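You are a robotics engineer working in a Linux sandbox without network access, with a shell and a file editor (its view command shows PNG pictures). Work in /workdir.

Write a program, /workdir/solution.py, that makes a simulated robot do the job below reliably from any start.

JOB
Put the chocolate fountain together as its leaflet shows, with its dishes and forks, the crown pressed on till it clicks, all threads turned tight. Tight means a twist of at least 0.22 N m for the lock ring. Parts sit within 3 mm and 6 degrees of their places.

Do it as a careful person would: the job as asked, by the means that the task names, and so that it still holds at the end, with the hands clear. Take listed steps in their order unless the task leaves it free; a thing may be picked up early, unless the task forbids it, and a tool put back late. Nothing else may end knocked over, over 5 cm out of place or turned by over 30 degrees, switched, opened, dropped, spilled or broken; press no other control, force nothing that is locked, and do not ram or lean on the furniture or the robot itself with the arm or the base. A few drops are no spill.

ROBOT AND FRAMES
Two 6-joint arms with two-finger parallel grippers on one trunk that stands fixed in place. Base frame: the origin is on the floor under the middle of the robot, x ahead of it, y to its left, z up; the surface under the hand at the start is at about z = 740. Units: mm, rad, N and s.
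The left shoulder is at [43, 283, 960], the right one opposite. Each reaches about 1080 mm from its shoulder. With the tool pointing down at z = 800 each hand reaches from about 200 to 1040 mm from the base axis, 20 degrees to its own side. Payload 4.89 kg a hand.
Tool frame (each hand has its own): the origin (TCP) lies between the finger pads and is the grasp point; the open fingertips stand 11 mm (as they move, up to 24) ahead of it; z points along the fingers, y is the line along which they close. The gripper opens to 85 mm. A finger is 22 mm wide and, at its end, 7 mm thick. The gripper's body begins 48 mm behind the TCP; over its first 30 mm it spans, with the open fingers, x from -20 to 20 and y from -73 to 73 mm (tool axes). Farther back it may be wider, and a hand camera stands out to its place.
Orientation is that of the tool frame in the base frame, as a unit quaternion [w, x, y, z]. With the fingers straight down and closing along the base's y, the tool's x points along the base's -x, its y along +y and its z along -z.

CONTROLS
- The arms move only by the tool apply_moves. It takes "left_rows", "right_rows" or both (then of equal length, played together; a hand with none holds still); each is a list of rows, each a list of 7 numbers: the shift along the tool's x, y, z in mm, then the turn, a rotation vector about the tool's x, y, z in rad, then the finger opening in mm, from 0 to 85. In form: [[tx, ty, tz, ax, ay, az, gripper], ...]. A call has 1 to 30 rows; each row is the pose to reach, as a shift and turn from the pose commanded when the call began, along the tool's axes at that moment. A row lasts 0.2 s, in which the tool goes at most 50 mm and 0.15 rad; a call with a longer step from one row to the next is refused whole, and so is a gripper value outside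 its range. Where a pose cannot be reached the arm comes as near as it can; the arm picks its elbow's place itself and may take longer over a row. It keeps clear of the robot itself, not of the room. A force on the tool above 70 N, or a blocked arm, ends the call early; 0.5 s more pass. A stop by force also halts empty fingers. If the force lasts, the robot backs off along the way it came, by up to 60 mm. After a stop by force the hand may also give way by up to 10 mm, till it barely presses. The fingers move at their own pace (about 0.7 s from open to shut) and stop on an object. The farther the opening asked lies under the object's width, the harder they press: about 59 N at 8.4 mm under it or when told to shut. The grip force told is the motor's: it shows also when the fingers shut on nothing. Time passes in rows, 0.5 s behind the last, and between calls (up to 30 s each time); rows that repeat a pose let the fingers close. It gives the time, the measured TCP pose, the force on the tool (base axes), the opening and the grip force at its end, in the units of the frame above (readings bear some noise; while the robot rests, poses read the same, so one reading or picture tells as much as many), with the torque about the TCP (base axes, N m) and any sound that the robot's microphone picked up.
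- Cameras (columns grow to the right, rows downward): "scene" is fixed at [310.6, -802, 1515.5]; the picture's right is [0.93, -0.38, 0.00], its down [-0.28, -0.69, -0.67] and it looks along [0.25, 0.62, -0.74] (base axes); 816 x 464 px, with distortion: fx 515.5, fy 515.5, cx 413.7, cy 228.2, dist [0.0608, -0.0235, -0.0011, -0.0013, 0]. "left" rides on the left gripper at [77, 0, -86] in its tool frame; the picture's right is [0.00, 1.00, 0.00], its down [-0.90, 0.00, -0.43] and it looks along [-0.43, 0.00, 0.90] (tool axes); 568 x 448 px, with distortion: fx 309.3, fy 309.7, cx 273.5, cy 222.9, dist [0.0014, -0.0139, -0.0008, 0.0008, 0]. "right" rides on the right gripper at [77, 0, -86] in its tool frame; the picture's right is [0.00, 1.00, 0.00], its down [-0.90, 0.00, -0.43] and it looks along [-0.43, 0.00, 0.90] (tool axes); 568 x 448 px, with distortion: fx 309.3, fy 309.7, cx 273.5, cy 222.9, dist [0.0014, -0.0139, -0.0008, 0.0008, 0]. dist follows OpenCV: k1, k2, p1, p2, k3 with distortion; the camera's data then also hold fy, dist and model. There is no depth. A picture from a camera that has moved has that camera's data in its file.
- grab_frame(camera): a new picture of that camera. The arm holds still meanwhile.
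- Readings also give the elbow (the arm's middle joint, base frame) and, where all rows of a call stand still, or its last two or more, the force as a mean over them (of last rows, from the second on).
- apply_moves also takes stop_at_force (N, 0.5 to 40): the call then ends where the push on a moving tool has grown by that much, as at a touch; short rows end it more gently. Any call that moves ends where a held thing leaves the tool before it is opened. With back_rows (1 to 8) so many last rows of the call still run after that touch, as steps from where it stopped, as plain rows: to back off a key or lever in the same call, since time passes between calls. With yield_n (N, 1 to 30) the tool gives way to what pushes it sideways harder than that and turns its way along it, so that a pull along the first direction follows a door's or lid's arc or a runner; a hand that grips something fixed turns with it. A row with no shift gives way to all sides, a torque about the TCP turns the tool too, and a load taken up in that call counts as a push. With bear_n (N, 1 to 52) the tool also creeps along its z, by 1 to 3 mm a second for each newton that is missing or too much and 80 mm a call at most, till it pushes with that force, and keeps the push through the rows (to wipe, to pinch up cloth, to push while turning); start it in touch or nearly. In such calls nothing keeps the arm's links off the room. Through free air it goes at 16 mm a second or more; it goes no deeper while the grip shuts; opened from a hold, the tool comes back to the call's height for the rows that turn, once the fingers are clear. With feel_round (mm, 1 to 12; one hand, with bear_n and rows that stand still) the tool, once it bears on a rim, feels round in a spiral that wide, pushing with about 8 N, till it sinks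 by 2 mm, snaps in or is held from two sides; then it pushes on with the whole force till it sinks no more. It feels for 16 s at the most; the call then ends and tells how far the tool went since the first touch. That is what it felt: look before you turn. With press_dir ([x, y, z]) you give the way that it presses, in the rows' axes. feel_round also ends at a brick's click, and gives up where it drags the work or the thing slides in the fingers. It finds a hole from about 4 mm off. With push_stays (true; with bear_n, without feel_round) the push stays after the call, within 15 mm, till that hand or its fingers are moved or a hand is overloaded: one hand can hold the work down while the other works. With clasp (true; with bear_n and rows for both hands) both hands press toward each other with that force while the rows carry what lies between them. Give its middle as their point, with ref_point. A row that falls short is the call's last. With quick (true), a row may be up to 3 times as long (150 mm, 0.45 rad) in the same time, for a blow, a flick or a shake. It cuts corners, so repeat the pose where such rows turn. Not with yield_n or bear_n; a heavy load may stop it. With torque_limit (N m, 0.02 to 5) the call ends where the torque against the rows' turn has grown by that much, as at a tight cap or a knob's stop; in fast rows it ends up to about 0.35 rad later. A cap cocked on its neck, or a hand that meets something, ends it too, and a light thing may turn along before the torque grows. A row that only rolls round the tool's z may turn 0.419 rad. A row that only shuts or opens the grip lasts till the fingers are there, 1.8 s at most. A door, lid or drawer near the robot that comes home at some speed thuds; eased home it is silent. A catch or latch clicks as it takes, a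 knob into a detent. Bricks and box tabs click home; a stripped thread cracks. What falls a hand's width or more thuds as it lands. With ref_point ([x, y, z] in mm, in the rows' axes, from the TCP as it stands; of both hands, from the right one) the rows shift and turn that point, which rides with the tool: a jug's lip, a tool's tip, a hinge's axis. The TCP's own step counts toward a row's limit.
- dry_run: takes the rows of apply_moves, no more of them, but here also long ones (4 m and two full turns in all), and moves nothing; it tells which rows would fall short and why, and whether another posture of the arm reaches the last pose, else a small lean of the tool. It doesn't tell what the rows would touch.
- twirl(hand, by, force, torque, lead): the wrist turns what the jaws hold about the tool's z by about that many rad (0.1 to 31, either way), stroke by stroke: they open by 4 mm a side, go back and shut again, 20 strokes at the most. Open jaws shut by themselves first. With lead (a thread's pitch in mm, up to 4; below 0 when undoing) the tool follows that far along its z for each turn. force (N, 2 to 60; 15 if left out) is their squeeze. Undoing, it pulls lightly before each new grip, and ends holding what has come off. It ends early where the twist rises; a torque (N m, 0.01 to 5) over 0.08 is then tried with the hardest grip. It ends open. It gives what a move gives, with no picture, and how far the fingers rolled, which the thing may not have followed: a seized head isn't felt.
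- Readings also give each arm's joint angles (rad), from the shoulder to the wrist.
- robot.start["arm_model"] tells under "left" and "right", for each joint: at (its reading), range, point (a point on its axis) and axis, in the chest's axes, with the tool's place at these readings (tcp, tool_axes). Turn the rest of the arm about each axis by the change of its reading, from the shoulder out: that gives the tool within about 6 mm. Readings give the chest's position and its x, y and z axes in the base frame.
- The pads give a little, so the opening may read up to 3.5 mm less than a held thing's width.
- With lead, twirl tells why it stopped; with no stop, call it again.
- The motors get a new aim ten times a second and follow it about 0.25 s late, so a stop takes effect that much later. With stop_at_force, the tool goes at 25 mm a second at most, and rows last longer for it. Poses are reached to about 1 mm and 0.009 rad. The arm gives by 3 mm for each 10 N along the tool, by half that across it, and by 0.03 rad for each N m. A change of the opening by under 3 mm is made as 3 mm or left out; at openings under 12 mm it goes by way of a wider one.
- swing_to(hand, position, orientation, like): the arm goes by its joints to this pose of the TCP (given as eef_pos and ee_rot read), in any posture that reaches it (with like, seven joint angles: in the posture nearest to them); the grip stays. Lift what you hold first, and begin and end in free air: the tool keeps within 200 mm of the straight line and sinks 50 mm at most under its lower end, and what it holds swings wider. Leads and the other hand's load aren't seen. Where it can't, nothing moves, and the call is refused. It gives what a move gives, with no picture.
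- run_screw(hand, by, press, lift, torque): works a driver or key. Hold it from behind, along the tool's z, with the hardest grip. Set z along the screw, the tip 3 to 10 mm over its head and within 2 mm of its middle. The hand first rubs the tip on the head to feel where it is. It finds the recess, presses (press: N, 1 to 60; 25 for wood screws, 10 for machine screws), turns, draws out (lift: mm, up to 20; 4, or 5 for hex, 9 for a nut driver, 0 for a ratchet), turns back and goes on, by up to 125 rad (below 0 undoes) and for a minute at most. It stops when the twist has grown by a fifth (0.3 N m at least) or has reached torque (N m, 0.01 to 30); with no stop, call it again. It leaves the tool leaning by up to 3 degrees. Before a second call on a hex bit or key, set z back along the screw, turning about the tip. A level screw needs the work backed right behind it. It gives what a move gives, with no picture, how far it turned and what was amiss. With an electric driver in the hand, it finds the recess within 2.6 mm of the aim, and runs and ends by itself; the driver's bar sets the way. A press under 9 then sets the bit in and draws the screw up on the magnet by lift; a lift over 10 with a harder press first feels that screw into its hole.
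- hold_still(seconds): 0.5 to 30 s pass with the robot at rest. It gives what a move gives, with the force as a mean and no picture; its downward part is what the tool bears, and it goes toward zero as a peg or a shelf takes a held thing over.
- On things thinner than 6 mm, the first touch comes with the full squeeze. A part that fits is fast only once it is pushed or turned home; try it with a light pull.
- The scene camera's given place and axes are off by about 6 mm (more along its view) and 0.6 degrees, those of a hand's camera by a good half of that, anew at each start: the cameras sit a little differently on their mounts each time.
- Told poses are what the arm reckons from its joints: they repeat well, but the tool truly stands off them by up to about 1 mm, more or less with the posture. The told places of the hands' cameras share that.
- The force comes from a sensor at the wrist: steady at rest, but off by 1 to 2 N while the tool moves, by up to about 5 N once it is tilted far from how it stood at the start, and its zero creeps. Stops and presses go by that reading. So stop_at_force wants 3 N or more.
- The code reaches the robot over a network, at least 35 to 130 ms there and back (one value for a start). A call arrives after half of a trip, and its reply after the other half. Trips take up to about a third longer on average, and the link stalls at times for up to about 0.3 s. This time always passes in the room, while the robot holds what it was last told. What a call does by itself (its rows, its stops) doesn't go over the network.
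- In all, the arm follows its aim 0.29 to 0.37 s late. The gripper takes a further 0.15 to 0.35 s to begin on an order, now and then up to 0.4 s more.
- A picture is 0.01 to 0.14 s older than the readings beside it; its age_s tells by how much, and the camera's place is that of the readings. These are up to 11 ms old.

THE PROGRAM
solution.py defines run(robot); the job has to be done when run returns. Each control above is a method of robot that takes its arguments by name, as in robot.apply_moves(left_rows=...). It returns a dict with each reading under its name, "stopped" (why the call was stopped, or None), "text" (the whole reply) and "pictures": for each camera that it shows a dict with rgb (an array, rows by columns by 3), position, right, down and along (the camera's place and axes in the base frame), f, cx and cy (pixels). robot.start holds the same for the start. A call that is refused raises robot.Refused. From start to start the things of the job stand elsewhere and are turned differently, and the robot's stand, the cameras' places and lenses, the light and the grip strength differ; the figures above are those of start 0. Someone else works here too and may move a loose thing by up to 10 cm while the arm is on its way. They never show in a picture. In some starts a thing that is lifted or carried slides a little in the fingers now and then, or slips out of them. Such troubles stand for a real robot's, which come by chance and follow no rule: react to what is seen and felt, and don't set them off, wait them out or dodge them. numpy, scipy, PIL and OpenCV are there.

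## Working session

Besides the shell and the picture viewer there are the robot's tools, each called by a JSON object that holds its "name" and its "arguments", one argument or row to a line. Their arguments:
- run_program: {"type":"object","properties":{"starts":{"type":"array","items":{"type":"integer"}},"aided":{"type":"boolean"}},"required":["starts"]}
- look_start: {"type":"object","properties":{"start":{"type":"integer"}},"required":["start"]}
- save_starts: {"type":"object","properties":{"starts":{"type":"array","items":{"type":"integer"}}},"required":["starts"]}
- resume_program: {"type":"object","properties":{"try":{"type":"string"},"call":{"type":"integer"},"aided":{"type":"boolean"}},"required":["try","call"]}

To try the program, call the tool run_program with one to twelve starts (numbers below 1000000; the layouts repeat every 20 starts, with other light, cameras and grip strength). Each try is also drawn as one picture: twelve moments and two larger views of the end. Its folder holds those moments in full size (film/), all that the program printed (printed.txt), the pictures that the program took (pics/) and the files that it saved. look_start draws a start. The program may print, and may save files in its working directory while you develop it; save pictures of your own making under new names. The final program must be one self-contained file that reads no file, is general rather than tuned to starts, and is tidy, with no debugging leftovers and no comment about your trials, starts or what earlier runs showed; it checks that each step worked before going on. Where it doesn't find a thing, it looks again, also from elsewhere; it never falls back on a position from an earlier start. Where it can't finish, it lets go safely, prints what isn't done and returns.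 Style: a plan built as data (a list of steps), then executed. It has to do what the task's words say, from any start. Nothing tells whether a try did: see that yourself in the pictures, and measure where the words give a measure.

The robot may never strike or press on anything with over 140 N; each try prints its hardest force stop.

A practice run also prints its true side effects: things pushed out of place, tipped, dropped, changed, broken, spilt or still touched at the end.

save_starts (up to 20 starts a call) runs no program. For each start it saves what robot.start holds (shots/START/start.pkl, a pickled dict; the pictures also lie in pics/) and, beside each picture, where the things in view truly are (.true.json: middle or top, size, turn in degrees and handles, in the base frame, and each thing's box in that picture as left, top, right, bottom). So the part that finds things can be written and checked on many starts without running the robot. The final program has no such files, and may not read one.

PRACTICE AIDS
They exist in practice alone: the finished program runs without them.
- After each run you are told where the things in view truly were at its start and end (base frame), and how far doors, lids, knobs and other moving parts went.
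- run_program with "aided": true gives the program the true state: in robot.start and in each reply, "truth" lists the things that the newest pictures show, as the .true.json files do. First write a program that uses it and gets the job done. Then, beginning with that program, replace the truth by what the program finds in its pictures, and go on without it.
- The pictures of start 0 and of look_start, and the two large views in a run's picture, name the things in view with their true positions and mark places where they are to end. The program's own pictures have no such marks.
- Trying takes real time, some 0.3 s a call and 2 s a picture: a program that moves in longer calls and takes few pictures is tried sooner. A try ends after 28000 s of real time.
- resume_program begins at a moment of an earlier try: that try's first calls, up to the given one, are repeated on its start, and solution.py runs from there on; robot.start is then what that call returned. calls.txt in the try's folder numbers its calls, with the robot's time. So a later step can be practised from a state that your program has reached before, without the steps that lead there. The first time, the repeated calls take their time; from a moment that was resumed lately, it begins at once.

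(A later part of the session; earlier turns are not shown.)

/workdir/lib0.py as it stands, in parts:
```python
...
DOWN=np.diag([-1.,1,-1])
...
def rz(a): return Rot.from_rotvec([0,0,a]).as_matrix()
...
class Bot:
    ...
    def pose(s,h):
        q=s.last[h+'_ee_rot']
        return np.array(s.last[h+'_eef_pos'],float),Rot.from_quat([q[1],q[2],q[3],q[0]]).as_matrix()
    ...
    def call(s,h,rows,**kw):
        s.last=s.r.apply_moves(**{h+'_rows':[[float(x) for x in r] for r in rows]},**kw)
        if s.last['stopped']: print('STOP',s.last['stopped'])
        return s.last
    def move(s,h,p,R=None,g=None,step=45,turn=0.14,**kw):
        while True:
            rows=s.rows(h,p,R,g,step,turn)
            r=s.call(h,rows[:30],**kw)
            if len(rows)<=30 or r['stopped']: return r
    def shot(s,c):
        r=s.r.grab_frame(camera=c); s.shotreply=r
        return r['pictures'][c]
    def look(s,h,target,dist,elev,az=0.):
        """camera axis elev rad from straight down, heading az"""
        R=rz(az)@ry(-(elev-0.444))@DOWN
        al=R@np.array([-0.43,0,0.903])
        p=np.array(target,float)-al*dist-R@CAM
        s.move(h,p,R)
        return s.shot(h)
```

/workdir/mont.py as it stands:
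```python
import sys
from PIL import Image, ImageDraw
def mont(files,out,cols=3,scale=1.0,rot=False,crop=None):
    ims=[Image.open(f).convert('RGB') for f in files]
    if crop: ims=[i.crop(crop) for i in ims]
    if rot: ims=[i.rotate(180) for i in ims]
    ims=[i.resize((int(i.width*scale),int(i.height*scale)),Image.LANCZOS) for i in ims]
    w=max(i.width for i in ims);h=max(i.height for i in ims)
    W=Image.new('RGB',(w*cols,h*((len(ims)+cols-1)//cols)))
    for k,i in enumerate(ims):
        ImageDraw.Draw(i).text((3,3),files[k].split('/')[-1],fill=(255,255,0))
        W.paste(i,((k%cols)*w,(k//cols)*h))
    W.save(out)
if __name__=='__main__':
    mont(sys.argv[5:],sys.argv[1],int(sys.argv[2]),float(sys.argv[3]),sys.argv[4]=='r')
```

View /workdir/tmp/m.png

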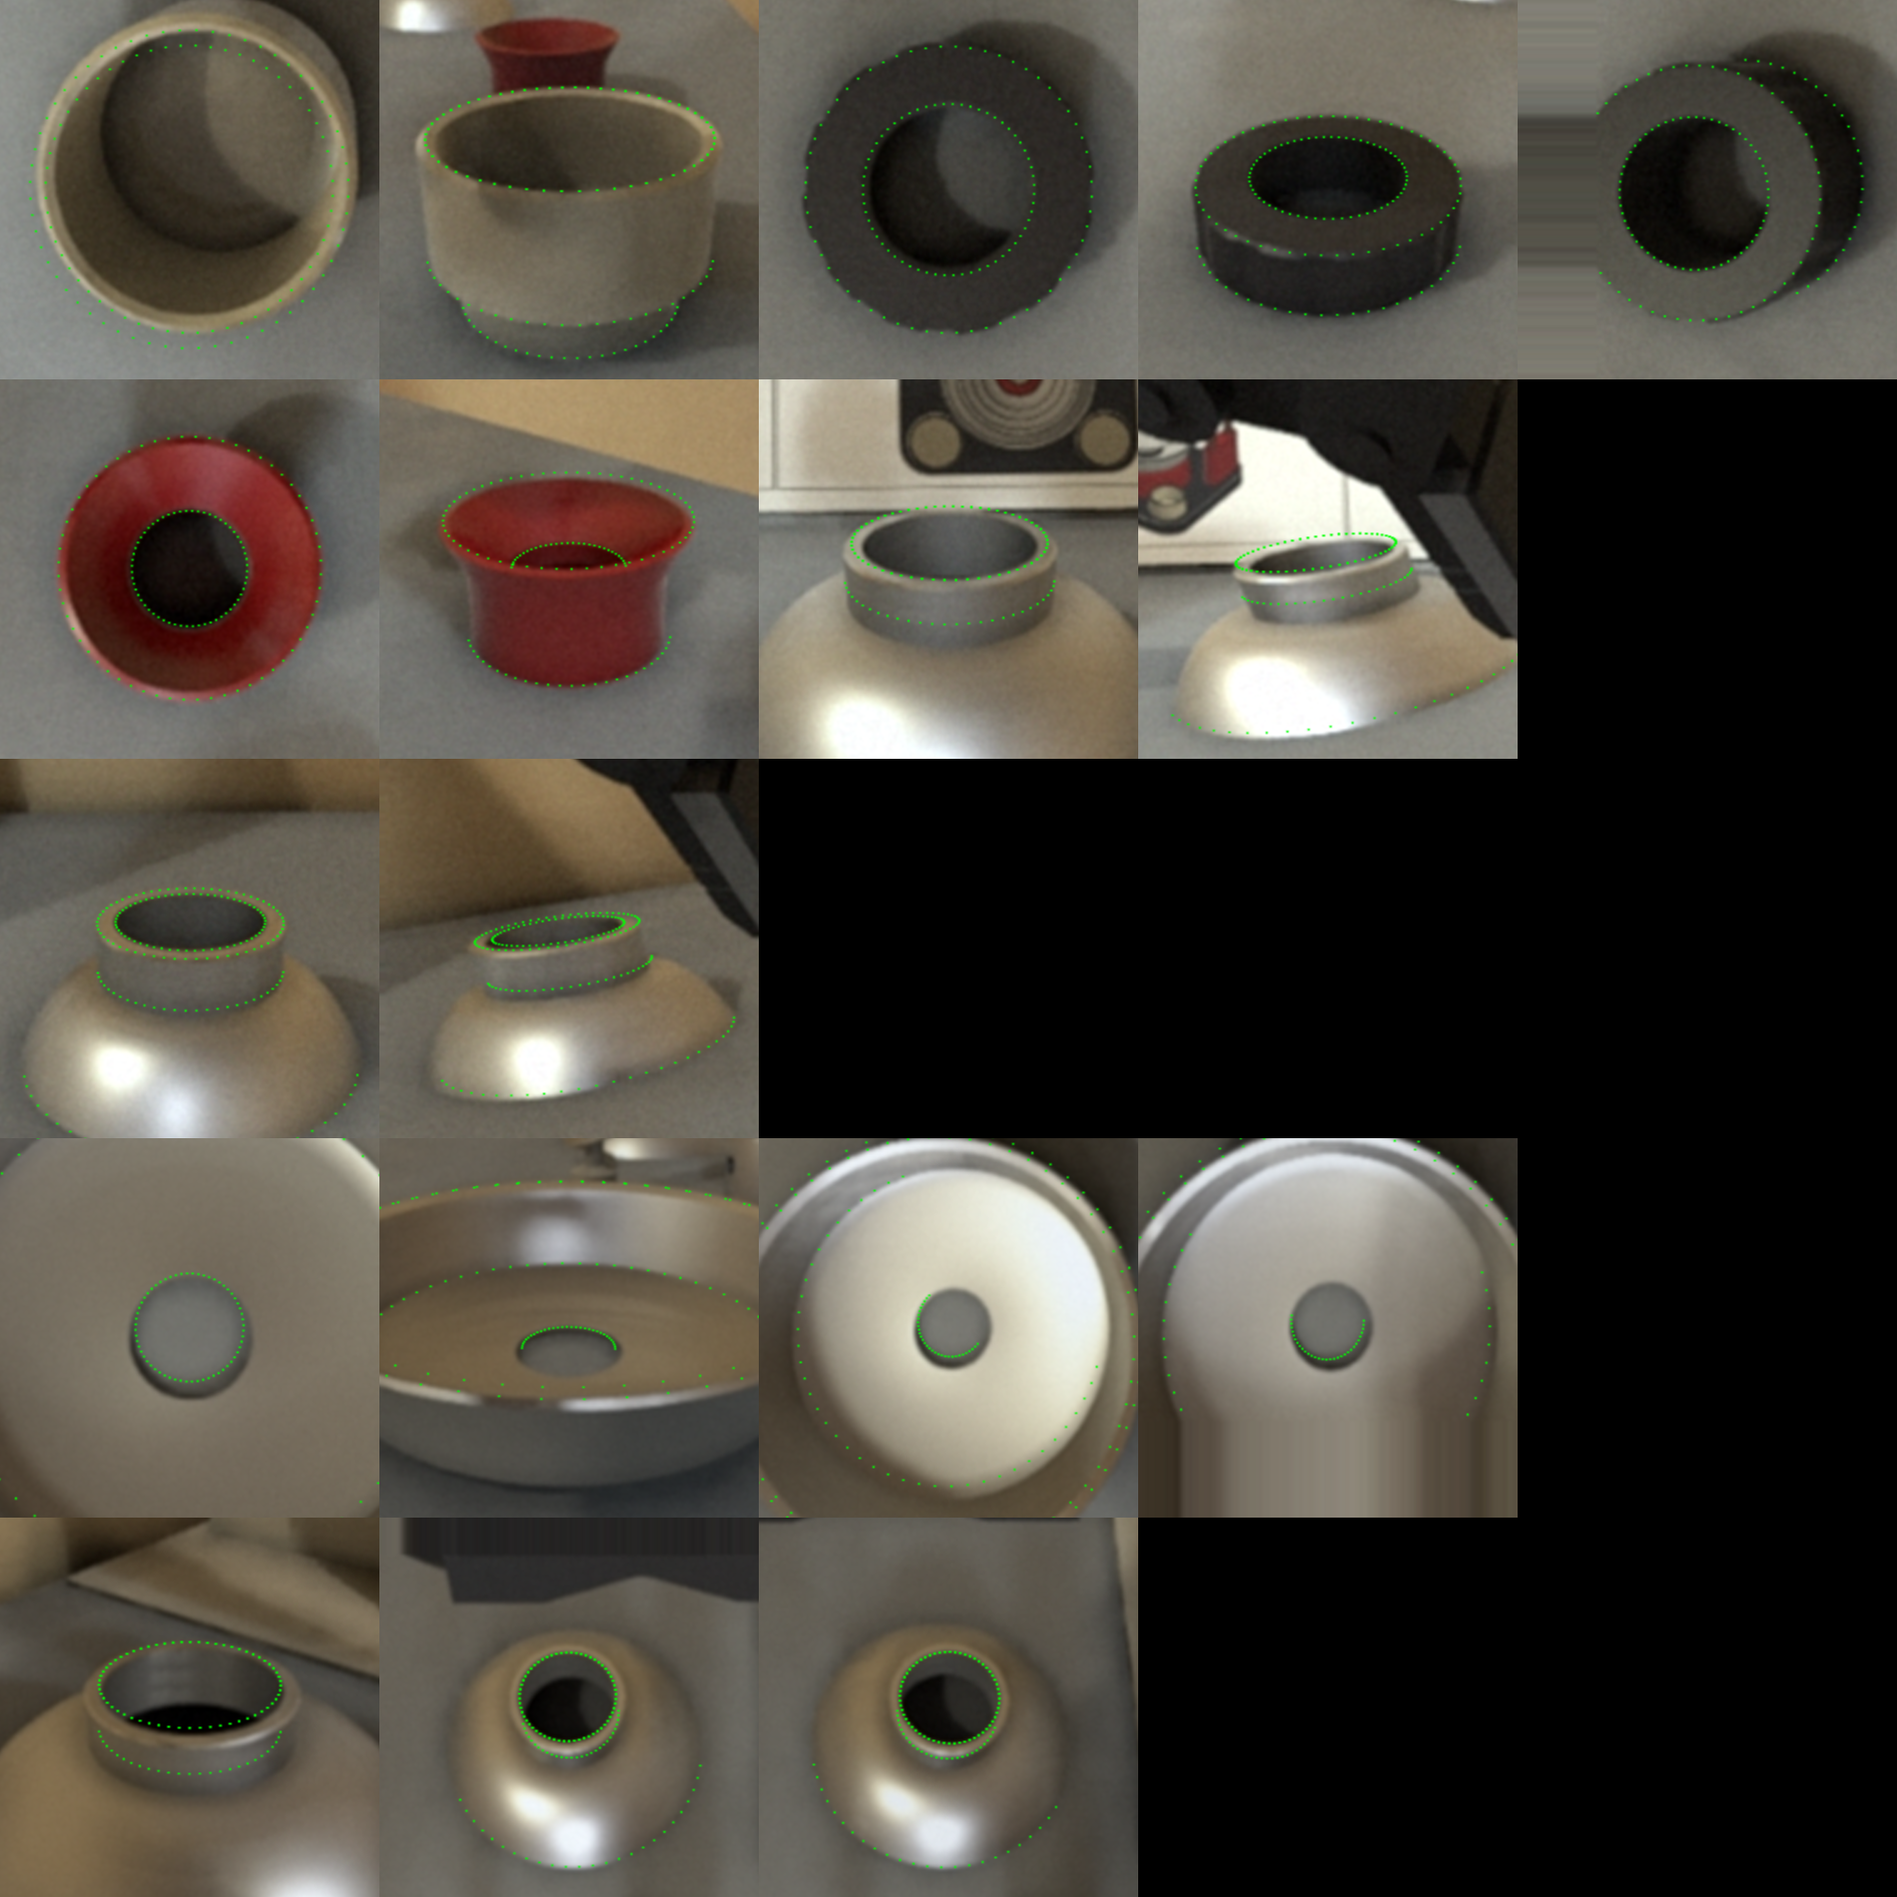

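```bash
cd /workdir; cat lib0.py > solution.py; cat >> solution.py <<'EOF'
def run(robot):
    np.set_printoptions(precision=2,suppress=True,linewidth=200)
    b=Bot(robot)
    def err(h,p,R):
        q,S=b.pose(h); return (q-p).round(2),(Rot.from_matrix(S@R.T).as_rotvec()*1000).round(1)
    b.move('left',[500,400,1100])
    for p in ([450,-450,900],[500,-300,950],[400,-450,800]):
        p=np.array(p,float)
        for k in range(4):
            b.move('right',p,DOWN); print(p,*err('right',p,DOWN))
        b.last=robot.hold_still(seconds=1); print('hold',*err('right',p,DOWN))
        b.call('right',[[0,0,0,0,0,0,85]]*2); print('zero',*err('right',p,DOWN))
        for k in range(4):
            b.call('right',[[0.3,0,0,0,0,0,85]]); print('step',*err('right',p,DOWN))
    for g in (85,70,56,45,30,13,0):
        b.move('right',[400,-450,775],DOWN,g=g); b.call('right',[[0,0,0,0,0,0,g]]*4)
        r=b.move('right',[400,-450,740],step=2,stop_at_force=4)
        print(g,r['right_width'],r['right_eef_pos'],r['right_force'])
        if g==85: print(r['text']); print({k:v for k,v in r.items() if k!='text'})
        b.call('right',[[0,0,0,0,0,0,g]]*3); r=b.last; print('  zero',r['right_eef_pos'],r['right_force'])
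    b.move('right',[400,-450,900],DOWN,g=85)
    r=robot.dry_run(right_rows=[[-300,0,0,0,0,0,85],[-500,0,0,0,0,0,85],[-700,0,0,0,0,0,85]]); print(r)
    b.move('right',[600,-200,1050],DOWN)
    # look at the right hand with the left camera
    for g,yaw in ((85,0),(85,1.57),(30,1.57),(0,1.57),(0,-1.57)):
        b.move('right',[600,-200,1050],rz(yaw)@DOWN,g=g); b.call('right',[[0,0,0,0,0,0,g]]*4)
        if (g,yaw)==(85,0): b.look('left',[600,-200,1110],330,1.5708,-1.5708)
        else: b.shot('left')
        print(b.last['right_eef_pos'],b.last['right_ee_rot'],b.last['left_eef_pos'])
EOF
```

```text
(no output)
```

{"name": "run_program", "arguments": {
  "starts": [3]
}}

```text
start 3: the program ran to its end; ended at 112 s after 78 calls; force stops 0; side effects: none; picture: runs/004_start3/film.png
truly, at the start (base frame, mm): fountain base middle [662.0, -27.0, 794.0], turned 2.0 degrees; dip dish middle [583.0, -481.0, 757.0], turned 47.0 degrees; dip dish middle [758.0, -403.0, 757.0], turned -176.0 degrees; steel basin middle [586.0, 196.0, 756.0], turned -66.0 degrees; plastic auger middle [891.0, 101.0, 797.0], turned -85.0 degrees; steel tower middle [857.0, -36.0, 806.0], turned -149.0 degrees; large tier middle [884.0, 229.0, 757.0], turned 171.0 degrees; medium tier middle [869.0, -181.0, 756.0], turned -90.0 degrees; small tier middle [855.0, -342.0, 755.0], turned -173.0 degrees; dipping fork middle [619.0, -285.0, 746.0], turned -180.0 degrees; dipping fork middle [684.0, -278.0, 746.0], turned -173.0 degrees; dipping fork middle [728.0, -252.0, 746.0], turned -178.0 degrees; dipping fork middle [777.0, -251.0, 746.0], turned 173.0 degrees; lock ring middle [501.0, -232.0, 747.0], turned 170.0 degrees; fountain crown middle [896.0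, -452.0, 752.0], turned -154.0 degrees; candle cup middle [628.0, 333.0, 753.0], turned 0.0 degrees
truly, at the end (base frame, mm): fountain base middle [662.0, -27.0, 794.0], turned 2.0 degrees; dip dish middle [583.0, -481.0, 757.0], turned 47.0 degrees; dip dish middle [758.0, -403.0, 757.0], turned -176.0 degrees; steel basin middle [586.0, 196.0, 756.0], turned -66.0 degrees; plastic auger middle [891.0, 101.0, 797.0], turned -85.0 degrees; steel tower middle [857.0, -36.0, 806.0], turned -149.0 degrees; large tier middle [884.0, 229.0, 757.0], turned 171.0 degrees; medium tier middle [869.0, -181.0, 756.0], turned -90.0 degrees; small tier middle [855.0, -342.0, 755.0], turned -173.0 degrees; dipping fork middle [619.0, -285.0, 746.0], turned -180.0 degrees; dipping fork middle [684.0, -278.0, 746.0], turned -173.0 degrees; dipping fork middle [728.0, -252.0, 746.0], turned -178.0 degrees; dipping fork middle [777.0, -251.0, 746.0], turned 173.0 degrees; lock ring middle [501.0, -232.0, 747.0], turned 170.0 degrees; fountain crown middle [896.0, -452.0, 752.0], turned -154.0 degrees
 changed by as much as was asked; the commanded pose now lies on the row's line, as far along as the tool got", 'pictures': {}}
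  zero [400.1, -450.0, 750.9] [0.1, 0.1, 0.4]
STOP stopped in row 12 (right hand): the force on the tool changed by as much as was asked; the commanded pose now lies on the row's line, as far along as the tool got
70 70.3 [400.3, -450.3, 756.4] [0.4, -0.9, 0.7]
  zero [400.3, -450.3, 756.5] [-0.3, -0.5, 0.8]
STOP stopped in row 10 (right hand): the force on the tool changed by as much as was asked; the commanded pose now lies on the row's line, as far along as the tool got
56 56.5 [399.6, -449.9, 759.8] [0.4, 0.1, 1.1]
  zero [399.6, -449.9, 759.8] [-0.1, -0.2, 1.0]
STOP stopped in row 9 (right hand): the force on the tool changed by as much as was asked; the commanded pose now lies on the row's line, as far along as the tool got
45 45.1 [399.9, -450.4, 761.6] [0.4, 0.1, 0.6]
  zero [399.8, -450.4, 761.6] [0.5, 0.2, 0.6]
STOP stopped in row 9 (right hand): the force on the tool changed by as much as was asked; the commanded pose now lies on the row's line, as far along as the tool got
30 30.4 [400.6, -450.1, 763.7] [-0.1, 0.0, 1.4]
  zero [400.6, -450.1, 763.7] [-0.1, 0.2, 0.4]
STOP stopped in row 8 (right hand): the force on the tool changed by as much as was asked; the commanded pose now lies on the row's line, as far along as the tool got
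13 13.2 [400.4, -449.4, 764.3] [0.2, 0.1, 0.9]
  zero [400.4, -449.4, 764.4] [0.0, 0.1, 0.8]
STOP stopped in row 8 (right hand): the force on the tool changed by as much as was asked; the commanded pose now lies on the row's line, as far along as the tool got
0 0.0 [400.2, -450.4, 763.9] [0.1, -0.1, 0.7]
  zero [400.2, -450.4, 763.9] [-0.2, -0.3, 0.6]
{'stopped': None, 'text': 'right hand would fall short: row 3 (row 3: joint 3 at its end (1 is at the shoulder); short by 132.0 mm and 0.0 rad; no clear posture reaches the last pose from here)', 'right hand would fall short': 'row 3 (row 3: joint 3 at its end (1 is at the shoulder); short by 132.0 mm and 0.0 rad; no clear posture reaches the last pose from here)', 'pictures': {}}
[600.4, -200.5, 1049.7] [-0.003, 0.0, 1.0, 0.0] [600.3, 19.6, 1142.4]
[600.3, -200.2, 1050.0] [-0.001, -0.707, 0.707, 0.001] [600.2, 19.6, 1142.5]
[599.3, -199.8, 1050.5] [0.004, -0.707, 0.707, -0.002] [600.2, 19.6, 1142.5]
[600.4, -200.2, 1049.4] [-0.001, -0.707, 0.707, 0.001] [600.2, 19.7, 1142.5]
[600.2, -200.3, 1050.0] [0.0, 0.707, 0.707, 0.0] [600.2, 19.6, 1142.5]
```

```bash
cd /workdir; head -62 runs/004_start3/printed.txt | cut -c1-600;  F=($(ls runs/004_start3/pics/*.png | grep -v /000_)); python3 mont.py tmp/m.png 3 1.0 r ${F[@]}
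```

```text
[ 450. -450.  900.] [-0.3 -0.4 -0.1] [4. 0. 0.]
[ 450. -450.  900.] [-0.3 -0.3 -0.1] [0. 0. 0.]
[ 450. -450.  900.] [0.4 0.7 0. ] [0. 0. 0.]
[ 450. -450.  900.] [-0.2 -0.2 -0.1] [0. 0. 0.]
hold [-0.2 -0.2 -0.1] [0. 0. 0.]
zero [-0.2 -0.2 -0.1] [0. 0. 0.]
step [-0.2 -0.2 -0.1] [0. 0. 0.]
step [-0.2 -0.2 -0.1] [0. 0. 0.]
step [-0.2 -0.2 -0.1] [0. 0. 0.]
step [-1.2 -0.5 -0.1] [0. 0. 0.]
[ 500. -300.  950.] [-0.4  0.5 -0.5] [-8.  2.  0.]
[ 500. -300.  950.] [ 0.6 -0.1 -0.3] [ 2. -4.  0.]
[ 500. -300.  950.] [-0.3  0.3  0.8] [ 2. -4.  0.]
[ 500. -300.  950.] [ 0.8  0.  -0.4] [-2.  8.  0.]
hold [ 0.6 -0.1 -0.4] [-2.  8.  0.]
zero [ 0.6 -0.1 -0.4] [-2.  8.  0.]
step [ 0.6 -0.1 -0.4] [-2.  8.  0.]
step [ 0.6 -0.1 -0.4] [-2.  8.  0.]
step [-0.9 -0.6 -0.3] [-2.  8.  0.]
step [-0.9 -0.6 -0.3] [-2.  8.  0.]
[ 400. -450.  800.] [ 0.1  0.4 -0.7] [2. 2. 0.]
[ 400. -450.  800.] [ 0.2  0.6 -0.4] [4. 0. 0.]
[ 400. -450.  800.] [-0.3 -0.2  0.7] [ 0. -8.  0.]
[ 400. -450.  800.] [-0.1 -0.3 -0.4] [-4.  6.  0.]
hold [-0.1 -0.2 -0.3] [-4.  6.  0.]
zero [-0.1 -0.2 -0.3] [-4.  6.  0.]
step [-0.1 -0.2 -0.3] [-4.  6.  0.]
step [-0.1 -0.2 -0.3] [-4.  6.  0.]
step [-0.1 -0.2 -0.3] [-4.  6.  0.]
step [-0.1 -0.2 -0.3] [-4.  6.  0.]
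STOP stopped in row 16 (right hand): the force on the tool changed by as much as was asked; the commanded pose now lies on the row's line, as far along as the tool got
85 85.3 [400.1, -450.0, 750.9] [0.0, 0.3, 0.8]
clock: 41.1
left_eef_pos: [499.6, 399.9, 1100.4]
left_ee_rot: [0.0, 0.0, 1.0, 0.0]
left_force: [0.3, 0.2, 0.2]
left_wrist_torque: [-0.01, 0.04, -0.03]
left_width: 85.3
left_finger_force: 0.1
left_joint angles: [-0.264, -0.168, 0.0, 1.833, 1.665, 1.571, -0.264]
left_elbow: [-7.1, 394.8, 1379.1]
right_eef_pos: [400.1, -450.0, 750.9]
right_ee_rot: [0.0, 0.0, 1.0, 0.001]
right_force: [0.0, 0.3, 0.8]
right_wrist_torque: [-0.04, -0.01, 0.0]
right_width: 85.3
right_finger_force: 0.6
right_joint angles: [-0.492, 0.26, 0.0, 2.611, 2.869, 1.569, -0.494]
right_elbow: [160.0, -466.1, 1370.9]
right joints allow a turn about the tool's z of: [3.491, -2.443]
chest position: [-0.2, 0.0, 959.9]
chest axes: [[1.0, 0.0, 0.0], [0.0, 1.0, 0.0], [0.0, 0.0, 1.0]]
stopped in row 16 (right hand): the force on the tool changed by as much as was asked; the commanded pose now lies on the row's line, as far along as the tool got
{'stopped': "stopped in row 16 (right hand): the force on the tool changed by as much as was asked; the commanded pose now lies on the row's line, as far along as the tool got", 'clock': 41.1, 'left_eef_pos': [499.6, 399.9, 1100.4], 'left_ee_rot': [0.0, 0.0, 1.0, 0.0], 'left_force': [0.3, 0.2, 0.2], 'left_wrist_torque': [-0.01, 0.04, -0.03], 'left_width': 85.3, 'left_finger_force': 0.1, 'left_joint angles': [-0.264, -0.168, 0.0, 1.833, 1.665, 1.571, -0.264], 'left_elbow': [-7.1, 394.8, 1379.1], 'right_eef_pos': [400.1, -450.0, 750.9], 'right_ee_rot': [0.0, 0.0, 1.0, 0.001], 'right_force': [0.0
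  zero [400.1, -450.0, 750.9] [0.1, 0.1, 0.4]
STOP stopped in row 12 (right hand): the force on the tool changed by as much as was asked; the commanded pose now lies on the row's line, as far along as the tool got
70 70.3 [400.3, -450.3, 756.4] [0.4, -0.9, 0.7]
  zero [400.3, -450.3, 756.5] [-0.3, -0.5, 0.8]
STOP stopped in row 10 (right hand): the force on the tool changed by as much as was asked; the commanded pose now lies on the row's line, as far along as the tool got
56 56.5 [399.6, -449.9, 759.8] [0.4, 0.1, 1.1]
  zero [399.6, -449.9, 759.8] [-0.1, -0.2, 1.0]
STOP stopped in row 9 (right hand): the force on the tool changed by as much as was asked; the commanded pose now lies on the row's line, as far along as the tool got
```

View /workdir/tmp/m.png

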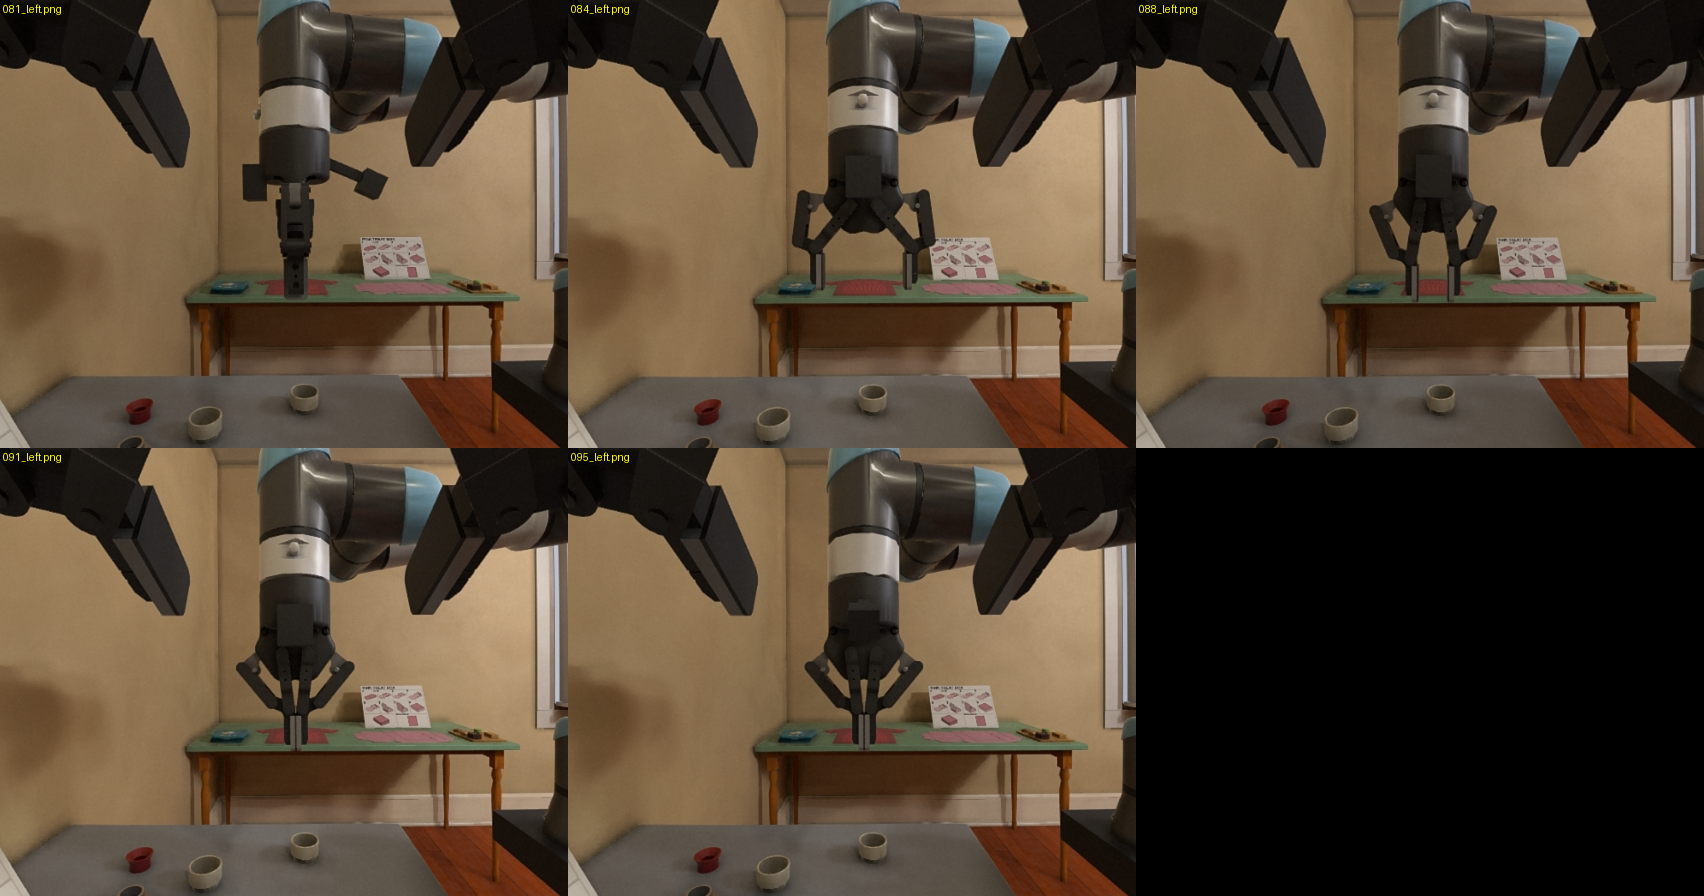

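```bash
cd /workdir; cat > lib1.py <<'EOF'
import numpy as np, cv2
from scipy.spatial.transform import Rotation as Rot
np.set_printoptions(precision=2,suppress=True,linewidth=200)
DOWN=np.diag([-1.,1,-1]); UP=np.array([0,0,1.]); Z=740.
CAM=np.array([77.,0,-86])
def rot(v): return Rot.from_rotvec(v).as_matrix()
def rz(a): return rot([0,0,a])
def ori(yaw,pitch=0,roll=0): return rz(yaw)@rot([roll,-pitch,0])@DOWN
def tip(w): return np.interp(w,[0,13,30,45,56,70,85],[24,24.3,23.7,21.6,19.8,16.4,11])
class Hand:
    def __init__(s,robot,side):
        s.r=robot; s.h=side; s.grip=85.; s.read(robot.start); s.p,s.R=s.mp.copy(),s.mR.copy(); s.n=3
    def read(s,r):
        s.last=r; q=r[s.h+'_ee_rot']; s.mp=np.array(r[s.h+'_eef_pos'],float); s.mR=Rot.from_quat([q[1],q[2],q[3],q[0]]).as_matrix()
        s.f=np.array(r[s.h+'_force']); s.w=r[s.h+'_width']
    def sync(s):
        s.n+=1
        if np.linalg.norm(s.mp-s.p)>3: s.n=1
        s.p=s.p+(s.mp-s.p)/s.n; s.R=rot(Rot.from_matrix(s.mR@s.R.T).as_rotvec()/s.n)@s.R
    def play(s,poses,**kw):
        rows=[[*map(float,s.R.T@(p-s.p)),*map(float,Rot.from_matrix(s.R.T@R).as_rotvec()),float(s.grip)] for p,R in poses]
        r=s.r.apply_moves(**{s.h+'_rows':rows},**kw); s.read(r)
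        if r['stopped'] or 'bear_n' in kw or 'yield_n' in kw: s.p=s.mp.copy(); s.n=1
        else: s.p,s.R=np.array(poses[-1][0],float),poses[-1][1]; s.sync()
        return r
    def move(s,p,R=None,step=45,turn=0.14,**kw):
        p=np.array(p,float); R=s.R if R is None else R
        a=Rot.from_matrix(s.R.T@R).as_rotvec()
        n=max(1,int(np.ceil(max(np.linalg.norm(p-s.p)/step,np.linalg.norm(a)/turn))))
        poses=[(s.p+(p-s.p)*k/n,s.R@rot(a*k/n)) for k in range(1,n+1)]
        for i in range(0,n,30):
            r=s.play(poses[i:i+30],**kw)
            if r['stopped']: break
        return r
    def jaws(s,g):
        s.grip=g; return s.play([(s.p,s.R)]*2)
    def still(s,n=3,**kw): return s.play([(s.p,s.R)]*n,**kw)
    def shot(s):
        r=s.r.grab_frame(camera=s.h); s.truth=r.get('truth'); return r['pictures'][s.h]
    def log(s,tag):
        r=s.last
        extra=[l for l in r['text'].split('\n') if not l.startswith(('left','right','chest','clock'))]
        print('%-12s t=%.0f'%(tag,r['clock']),s.mp,'F',s.f,'T',r[s.h+'_wrist_torque'],'w',s.w,r[s.h+'_finger_force'],[e[:300].replace("the commanded pose now lies on the row's line, as far along as the tool got",'') for e in extra] or '')
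    def look(s,target,dist,elev,az=0.):
        R=ori(az,elev-0.444); al=R@np.array([-0.43,0,0.903])
        s.move(np.array(target,float)-al*dist-R@CAM,R); return s.shot()
def truth(h,name,near=None):
    h.shot(); L=[t for t in h.truth if t['name']==name]
    if near is not None: L.sort(key=lambda t:np.linalg.norm(np.array(t['centre'][:2])-near[:2]))
    t=L[0]; print('   truth',name,t['centre'],t['yaw'],t['tilt'],t['foot_top_z']); return t
def approach(h,p,R,safe):
    h.move([*h.p[:2],max(safe,h.p[2])]); h.move([p[0],p[1],max(safe,p[2])],R); h.move(p)
def insert(h,p,R,safe,drop,force=8,feel=4):
    approach(h,p+UP*drop,R,safe); h.log('above'); h.shot()
    r=h.move(p-UP*5,step=3,stop_at_force=force); h.log('down'); print('   left to go',h.mp[2]-p[2])
    if h.mp[2]-p[2]>3.5:
        h.still(3,bear_n=12,feel_round=feel,press_dir=[float(x) for x in h.R.T@-UP]); h.log('feel')
        r=h.move([*h.p[:2],p[2]-5],step=3,stop_at_force=force); h.log('down2'); print('   left to go',h.mp[2]-p[2])
EOF
cat lib1.py > solution.py; cat >> solution.py <<'EOF'
def run(robot):
    L=Hand(robot,'left'); H=Hand(robot,'right')
    T={}
    for t in robot.start['truth']: T.setdefault(t['name'],[]).append(np.array(t['centre']))
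    L.move([450,500,1100])
    b=[t for t in robot.start['truth'] if t['name']=='fountain base'][0]
    B=np.array([*b['centre'][:2],Z]); by=np.radians(b['yaw']); RB=rz(by)
    def locate(h,name,c,z=900,R=None):
        R=ori(0) if R is None else R
        approach(h,np.array([c[0]-30,c[1],z]),R,940); t=truth(h,name,c); return np.array([*t['centre'][:2],Z])
    for k,s in enumerate((1,-1)):
        c=locate(H,'dip dish',T['dip dish'][k]); hz=14+tip(56)
        H.jaws(75); approach(H,c+UP*hz,ori(0),900); H.jaws(50); H.log('dish grip')
        w=B+RB@np.array([s*84,-67,16]); d=B-w
        insert(H,w+UP*hz,ori(np.arctan2(d[1],d[0])),920,20)
        H.jaws(72); H.move(H.p+UP*120); truth(H,'dip dish',w); print('   want',w)
    approach(H,np.array([450,-450,1050]),ori(0),1000)
    # basin
    c=locate(L,'steel basin',T['steel basin'][0],950)
    R=ori(0,0,-0.45); u=np.array([0,1.,0]); print(R[:,2])
    g=c+u*66+UP*13-R[:,2]*24
    L.jaws(35); approach(L,g-R[:,2]*40,R,930); L.shot(); L.move(g,step=5,stop_at_force=10); L.log('at basin'); L.jaws(0); L.log('basin grip'); L.shot()
    off=L.mp-c; L.move(L.p+UP*40); L.still(); L.log('lifted'); truth(L,'steel basin')
    insert(L,B+UP*62+off,R,740+125+off[2],55)
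    L.jaws(25); L.move(L.p-R[:,2]*40); L.move(L.p+UP*100);truth(L,'steel basin')
    approach(L,np.array([450,500,1050]),ori(0),1000); L.jaws(85)
    c=locate(H,'lock ring',T['lock ring'][0]); hz=3+tip(52)
    H.jaws(70); approach(H,c+UP*hz,ori(0),900); H.jaws(45); H.log('ring grip')
    insert(H,B+UP*(78+hz),ori(0),920,36); truth(H,'lock ring')
    for k in range(2):
        r=robot.twirl(hand='right',by=25,force=15,torque=0.3,lead=2); H.read(r); H.p,H.R=H.mp.copy(),H.mR.copy(); H.grip=H.w; H.log('twirl'); truth(H,'lock ring'); truth(H,'fountain base')
        print(r['text'])
        if r['stopped']: break
    H.jaws(70); H.move(H.p+UP*100); H.shot()
    approach(H,np.array([450,-450,1050]),ori(0),1000)
EOF
```

```text
(no output)
```

{"name": "run_program", "arguments": {
  "starts": [0],
  "aided": true
}}

```text
start 0: the program ran to its end; ended at 225 s after 97 calls; force stops 0; side effects: none; picture: runs/005_start0/film.png
truly, at the start (base frame, mm): fountain base middle [692.0, -38.0, 794.0], turned -91.0 degrees; dip dish middle [480.0, -485.0, 757.0], turned 146.0 degrees; dip dish middle [726.0, -498.0, 757.0], turned -70.0 degrees; steel basin middle [527.0, 193.0, 756.0], turned 168.0 degrees; plastic auger middle [839.0, -20.0, 797.0], turned -87.0 degrees; steel tower middle [925.0, 140.0, 806.0], turned -6.0 degrees; large tier middle [771.0, 222.0, 757.0], turned -125.0 degrees; medium tier middle [817.0, -230.0, 756.0], turned -99.0 degrees; small tier middle [794.0, -342.0, 755.0], turned -80.0 degrees; dipping fork middle [543.0, -260.0, 746.0], turned 162.0 degrees; dipping fork middle [618.0, -311.0, 746.0], turned -165.0 degrees; dipping fork middle [679.0, -242.0, 746.0], turned 180.0 degrees; dipping fork middle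 [721.0, -263.0, 746.0], turned -176.0 degrees; lock ring middle [414.0, -137.0, 747.0], turned -124.0 degrees; fountain crown middle [841.0, -463.0, 752.0], turned 30.0 degrees; short red candle middle [646.0, 366.0, 771.0], turned -90.0 degrees
truly, at the end (base frame, mm): fountain base middle [692.0, -38.0, 794.0], turned -92.0 degrees; dip dish middle [622.0, -119.0, 773.0], turned -165.0 degrees; dip dish middle [627.0, 47.0, 773.0], turned -123.0 degrees; steel basin middle [691.0, -37.0, 818.0], turned 166.0 degrees; plastic auger middle [839.0, -20.0, 797.0], turned -87.0 degrees; steel tower middle [925.0, 140.0, 806.0], turned -6.0 degrees; large tier middle [771.0, 222.0, 757.0], turned -125.0 degrees; medium tier middle [817.0, -230.0, 756.0], turned -99.0 degrees; small tier middle [794.0, -342.0, 755.0], turned -80.0 degrees; dipping fork middle [543.0, -260.0, 746.0], turned 162.0 degrees; dipping fork middle [618.0, -311.0, 746.0], turned -165.0 degrees; dipping fork middle [679.0, -242.0, 746.0], turned 180.0 degrees; dipping fork middle [721.0, -263.0, 746.0], turned -176.0 degrees; lock ring middle [692.0, -38.0, 812.0], turned 87.0 degrees; fountain crown middle [841.0, -463.0, 752.0], turned 30.0 degrees; carousel base middle [683.0, 670.0, 756.0], turned -90.0 degrees
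07, -0.05, 0.02] w 52.0 35.1 
down         t=116 [692.7 -37.8 836.6] F [-0.1  0.  -0.3] T [-0.02, -0.03, 0.03] w 52.0 34.3 
   left to go -4.854545454545473
   truth lock ring [692.0, -38.0, 820.0] -124.0 0 [813.0, 827.0]
twirl        t=183 [691.7 -38.  832.8] F [-0.2 -0.2  0.1] T [0.05, -0.03, 0.01] w 64.4 0.0 ['fingers rolled: 17.977', 'strokes: 7']
   truth lock ring [692.0, -38.0, 813.0] -75.0 0 [806.0, 820.0]
   truth fountain base [692.0, -38.0, 794.0] -91.0 0 [740.0, 848.0]
clock: 182.8
left_eef_pos: [449.5, 499.0, 1052.2]
left_ee_rot: [-0.001, -0.002, 1.0, 0.002]
left_force: [0.0, -0.3, 0.5]
left_mean force: [-0.2, -0.35, 0.43]
left_wrist_torque: [0.03, -0.01, -0.01]
left_width: 84.8
left_finger_force: 0.0
left_joint angles: [-0.541, -0.262, 0.0, 2.03, 1.768, 1.574, -0.539]
left_elbow: [-30.8, 357.0, 1369.8]
right_eef_pos: [691.7, -38.0, 832.8]
right_ee_rot: [0.004, 0.908, 0.419, -0.005]
right_force: [-0.2, -0.2, 0.1]
right_mean force: [-0.2, -0.1, 0.11]
right_wrist_torque: [0.05, -0.03, 0.01]
right_width: 64.4
right_finger_force: 0.0
right_joint angles: [0.365, 0.747, 0.0, 1.347, 2.086, 1.58, 2.642]
right_elbow: [326.9, -311.0, 1271.9]
chest position: [0.1, -0.2, 959.9]
chest axes: [[1.0, 0.0, 0.0], [0.0, 1.0, 0.0], [0.0, 0.0, 1.0]]
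fingers rolled: 17.977
strokes: 7
twirl        t=217 [691.4 -38.  832.5] F [-0.4  0.5  0.1] T [-0.06, -0.07, 0.03] w 64.8 0.0 ['fingers rolled: 3.159', 'strokes: 4', 'stopped: the twist at the wrist rose to the torque asked for']
   truth lock ring [692.0, -38.0, 812.0] 87.0 0 [805.0, 819.0]
   truth fountain base [692.0, -38.0, 794.0] -92.0 0 [740.0, 848.0]
clock: 217.2
left_eef_pos: [449.5, 499.0, 1052.2]
left_ee_rot: [-0.001, -0.002, 1.0, 0.002]
left_force: [-0.3, -0.1, 0.1]
left_mean force: [-0.2, -0.15, -0.02]
left_wrist_torque: [0.0, -0.03, -0.01]
left_width: 84.8
left_finger_force: 0.0
left_joint angles: [-0.541, -0.262, 0.0, 2.03, 1.768, 1.574, -0.539]
left_elbow: [-30.8, 357.0, 1369.8]
right_eef_pos: [691.4, -38.0, 832.5]
right_ee_rot: [-0.001, -0.331, 0.944, -0.006]
right_force: [-0.4, 0.5, 0.1]
right_mean force: [-0.32, 0.44, -0.05]
right_wrist_torque: [-0.06, -0.07, 0.03]
right_width: 64.8
right_finger_force: 0.0
right_joint angles: [0.365, 0.745, 0.0, 1.353, 2.096, 1.583, -0.307]
right_elbow: [327.0, -309.9, 1272.1]
chest position: [0.1, -0.2, 959.9]
chest axes: [[1.0, 0.0, 0.0], [0.0, 1.0, 0.0], [0.0, 0.0, 1.0]]
fingers rolled: 3.159
strokes: 4
stopped: the twist at the wrist rose to the torque asked for
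```

```bash
cd /workdir; head -42 runs/005_start0/printed.txt | cut -c1-400;  F=($(ls runs/005_start0/pics/*.png | grep -v /000_)); python3 mont.py tmp/m.png 5 0.66 r ${F[@]}
```

```text
   truth dip dish [480.0, -485.0, 757.0] 146.0 0 [740.0, 775.0]
dish grip    t=13 [ 479.5 -484.7  774.2] F [0.3 0.1 0.5] T [-0.03, 0.01, 0.02] w 55.6 28.8 
above        t=18 [ 623.7 -121.3  809.8] F [ 0.2  0.  -0.1] T [-0.01, 0.03, 0.02] w 55.6 28.8 
down         t=20 [ 623.8 -121.   798.2] F [-0.1  0.1  1.2] T [0.0, -0.04, 0.03] w 55.6 29.1 ['stopped in row 7 (right hand): the force on the tool changed by as much as was asked; ']
   left to go 8.400000000000091
feel         t=26 [ 621.9 -120.   789.8] F [-0.7  0.2  0.7] T [-0.01, -0.07, 0.02] w 55.6 28.7 ['the right tool went since the first touch: [-1.9, 0.8, -7.9]', 'stopped in row 3 (right hand): it sank and bears again, or is held from two sides; the commanded pose is now the measured one']
down2        t=27 [ 622.  -120.   789.7] F [0.1 0.1 0.2] T [0.0, -0.02, 0.03] w 55.6 29.0 ['stopped in row 2 (right hand): the force on the tool changed by as much as was asked; ']
   left to go -0.09999999999990905
   truth dip dish [622.0, -119.0, 773.0] -164.0 0 [756.0, 791.0]
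   want [ 623.54 -120.82  756.  ]
   truth dip dish [726.0, -498.0, 757.0] -70.0 0 [740.0, 775.0]
dish grip    t=39 [ 725.6 -498.3  773.6] F [-0.6  0.   0.4] T [0.05, -0.1, 0.04] w 55.2 25.8 
above        t=47 [627.9  47.4 808.5] F [ 0.5 -0.1 -1.1] T [0.01, 0.07, 0.03] w 55.2 26.0 
down         t=49 [627.3  47.4 796.1] F [-0.8 -0.4 -0.1] T [0.0, 0.01, 0.03] w 55.2 25.9 ['stopped in row 7 (right hand): the force on the tool changed by as much as was asked; ']
   left to go 6.300000000000068
feel         t=52 [626.1  46.9 789.5] F [ 0.  -0.9  0.9] T [0.09, 0.04, 0.03] w 55.2 25.2 ['the right tool went since the first touch: [-1.2, -0.5, -6.9]', 'stopped in row 3 (right hand): it sank and bears again, or is held from two sides; the commanded pose is now the measured one']
down2        t=53 [626.1  46.9 789.5] F [ 0.7 -0.8  1.4] T [0.09, 0.09, 0.02] w 55.2 25.9 ['stopped in row 2 (right hand): the force on the tool changed by as much as was asked; ']
   left to go -0.2999999999999545
   truth dip dish [626.0, 47.0, 773.0] -123.0 0 [756.0, 791.0]
   want [626.48  47.16 756.  ]
   truth steel basin [527.0, 193.0, 756.0] 168.0 0 [740.0, 772.0]
[ 0.   -0.43 -0.9 ]
at basin     t=73 [526.6 269.4 774.2] F [ 0.9 -1.6  0.9] T [0.25, 0.14, -0.06] w 35.2 0.1 
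basin grip   t=74 [526.6 269.4 774.4] F [ 0.9 -1.7  1.5] T [0.36, 0.15, -0.07] w 3.2 54.3 
lifted       t=77 [526.9 269.6 814.2] F [ 0.6 -1.5 -1. ] T [0.32, 0.08, -0.06] w 3.2 54.5 
   truth steel basin [524.0, 195.0, 799.0] 165.0 3 [777.0, 820.0]
above        t=82 [692.   38.7 890.9] F [ 0.6 -1.6 -0.4] T [0.36, 0.09, -0.04] w 3.2 53.6 
down         t=87 [693.3  38.1 836. ] F [ 2.2 -1.9  1.5] T [0.25, 0.12, 0.07] w 3.2 54.6 ['stopped in row 20 (left hand): the force on the tool changed by as much as was asked; ']
   left to go -0.39999999999997726
   truth steel basin [691.0, -37.0, 818.0] 166.0 0 [802.0, 834.0]
   truth lock ring [414.0, -137.0, 747.0] -124.0 0 [740.0, 754.0]
ring grip    t=108 [ 414.5 -137.1  763.3] F [ 0.1 -0.3  0.3] T [0.06, 0.0, 0.02] w 52.0 34.1 
above        t=113 [692.3 -37.8 878. ] F [-0.2  0.5 -0.1] T [-0.07, -0.05, 0.02] w 52.0 35.1 
down         t=116 [692.7 -37.8 836.6] F [-0.1  0.  -0.3] T [-0.02, -0.03, 0.03] w 52.0 34.3 
   left to go -4.854545454545473
   truth lock ring [692.0, -38.0, 820.0] -124.0 0 [813.0, 827.0]
twirl        t=183 [691.7 -38.  832.8] F [-0.2 -0.2  0.1] T [0.05, -0.03, 0.01] w 64.4 0.0 ['fingers rolled: 17.977', 'strokes: 7']
   truth lock ring [692.0, -38.0, 813.0] -75.0 0 [806.0, 820.0]
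   truth fountain base [692.0, -38.0, 794.0] -91.0 0 [740.0, 848.0]
clock: 182.8
left_eef_pos: [449.5, 499.0, 1052.2]
left_ee_rot: [-0.001, -0.002, 1.0, 0.002]
```

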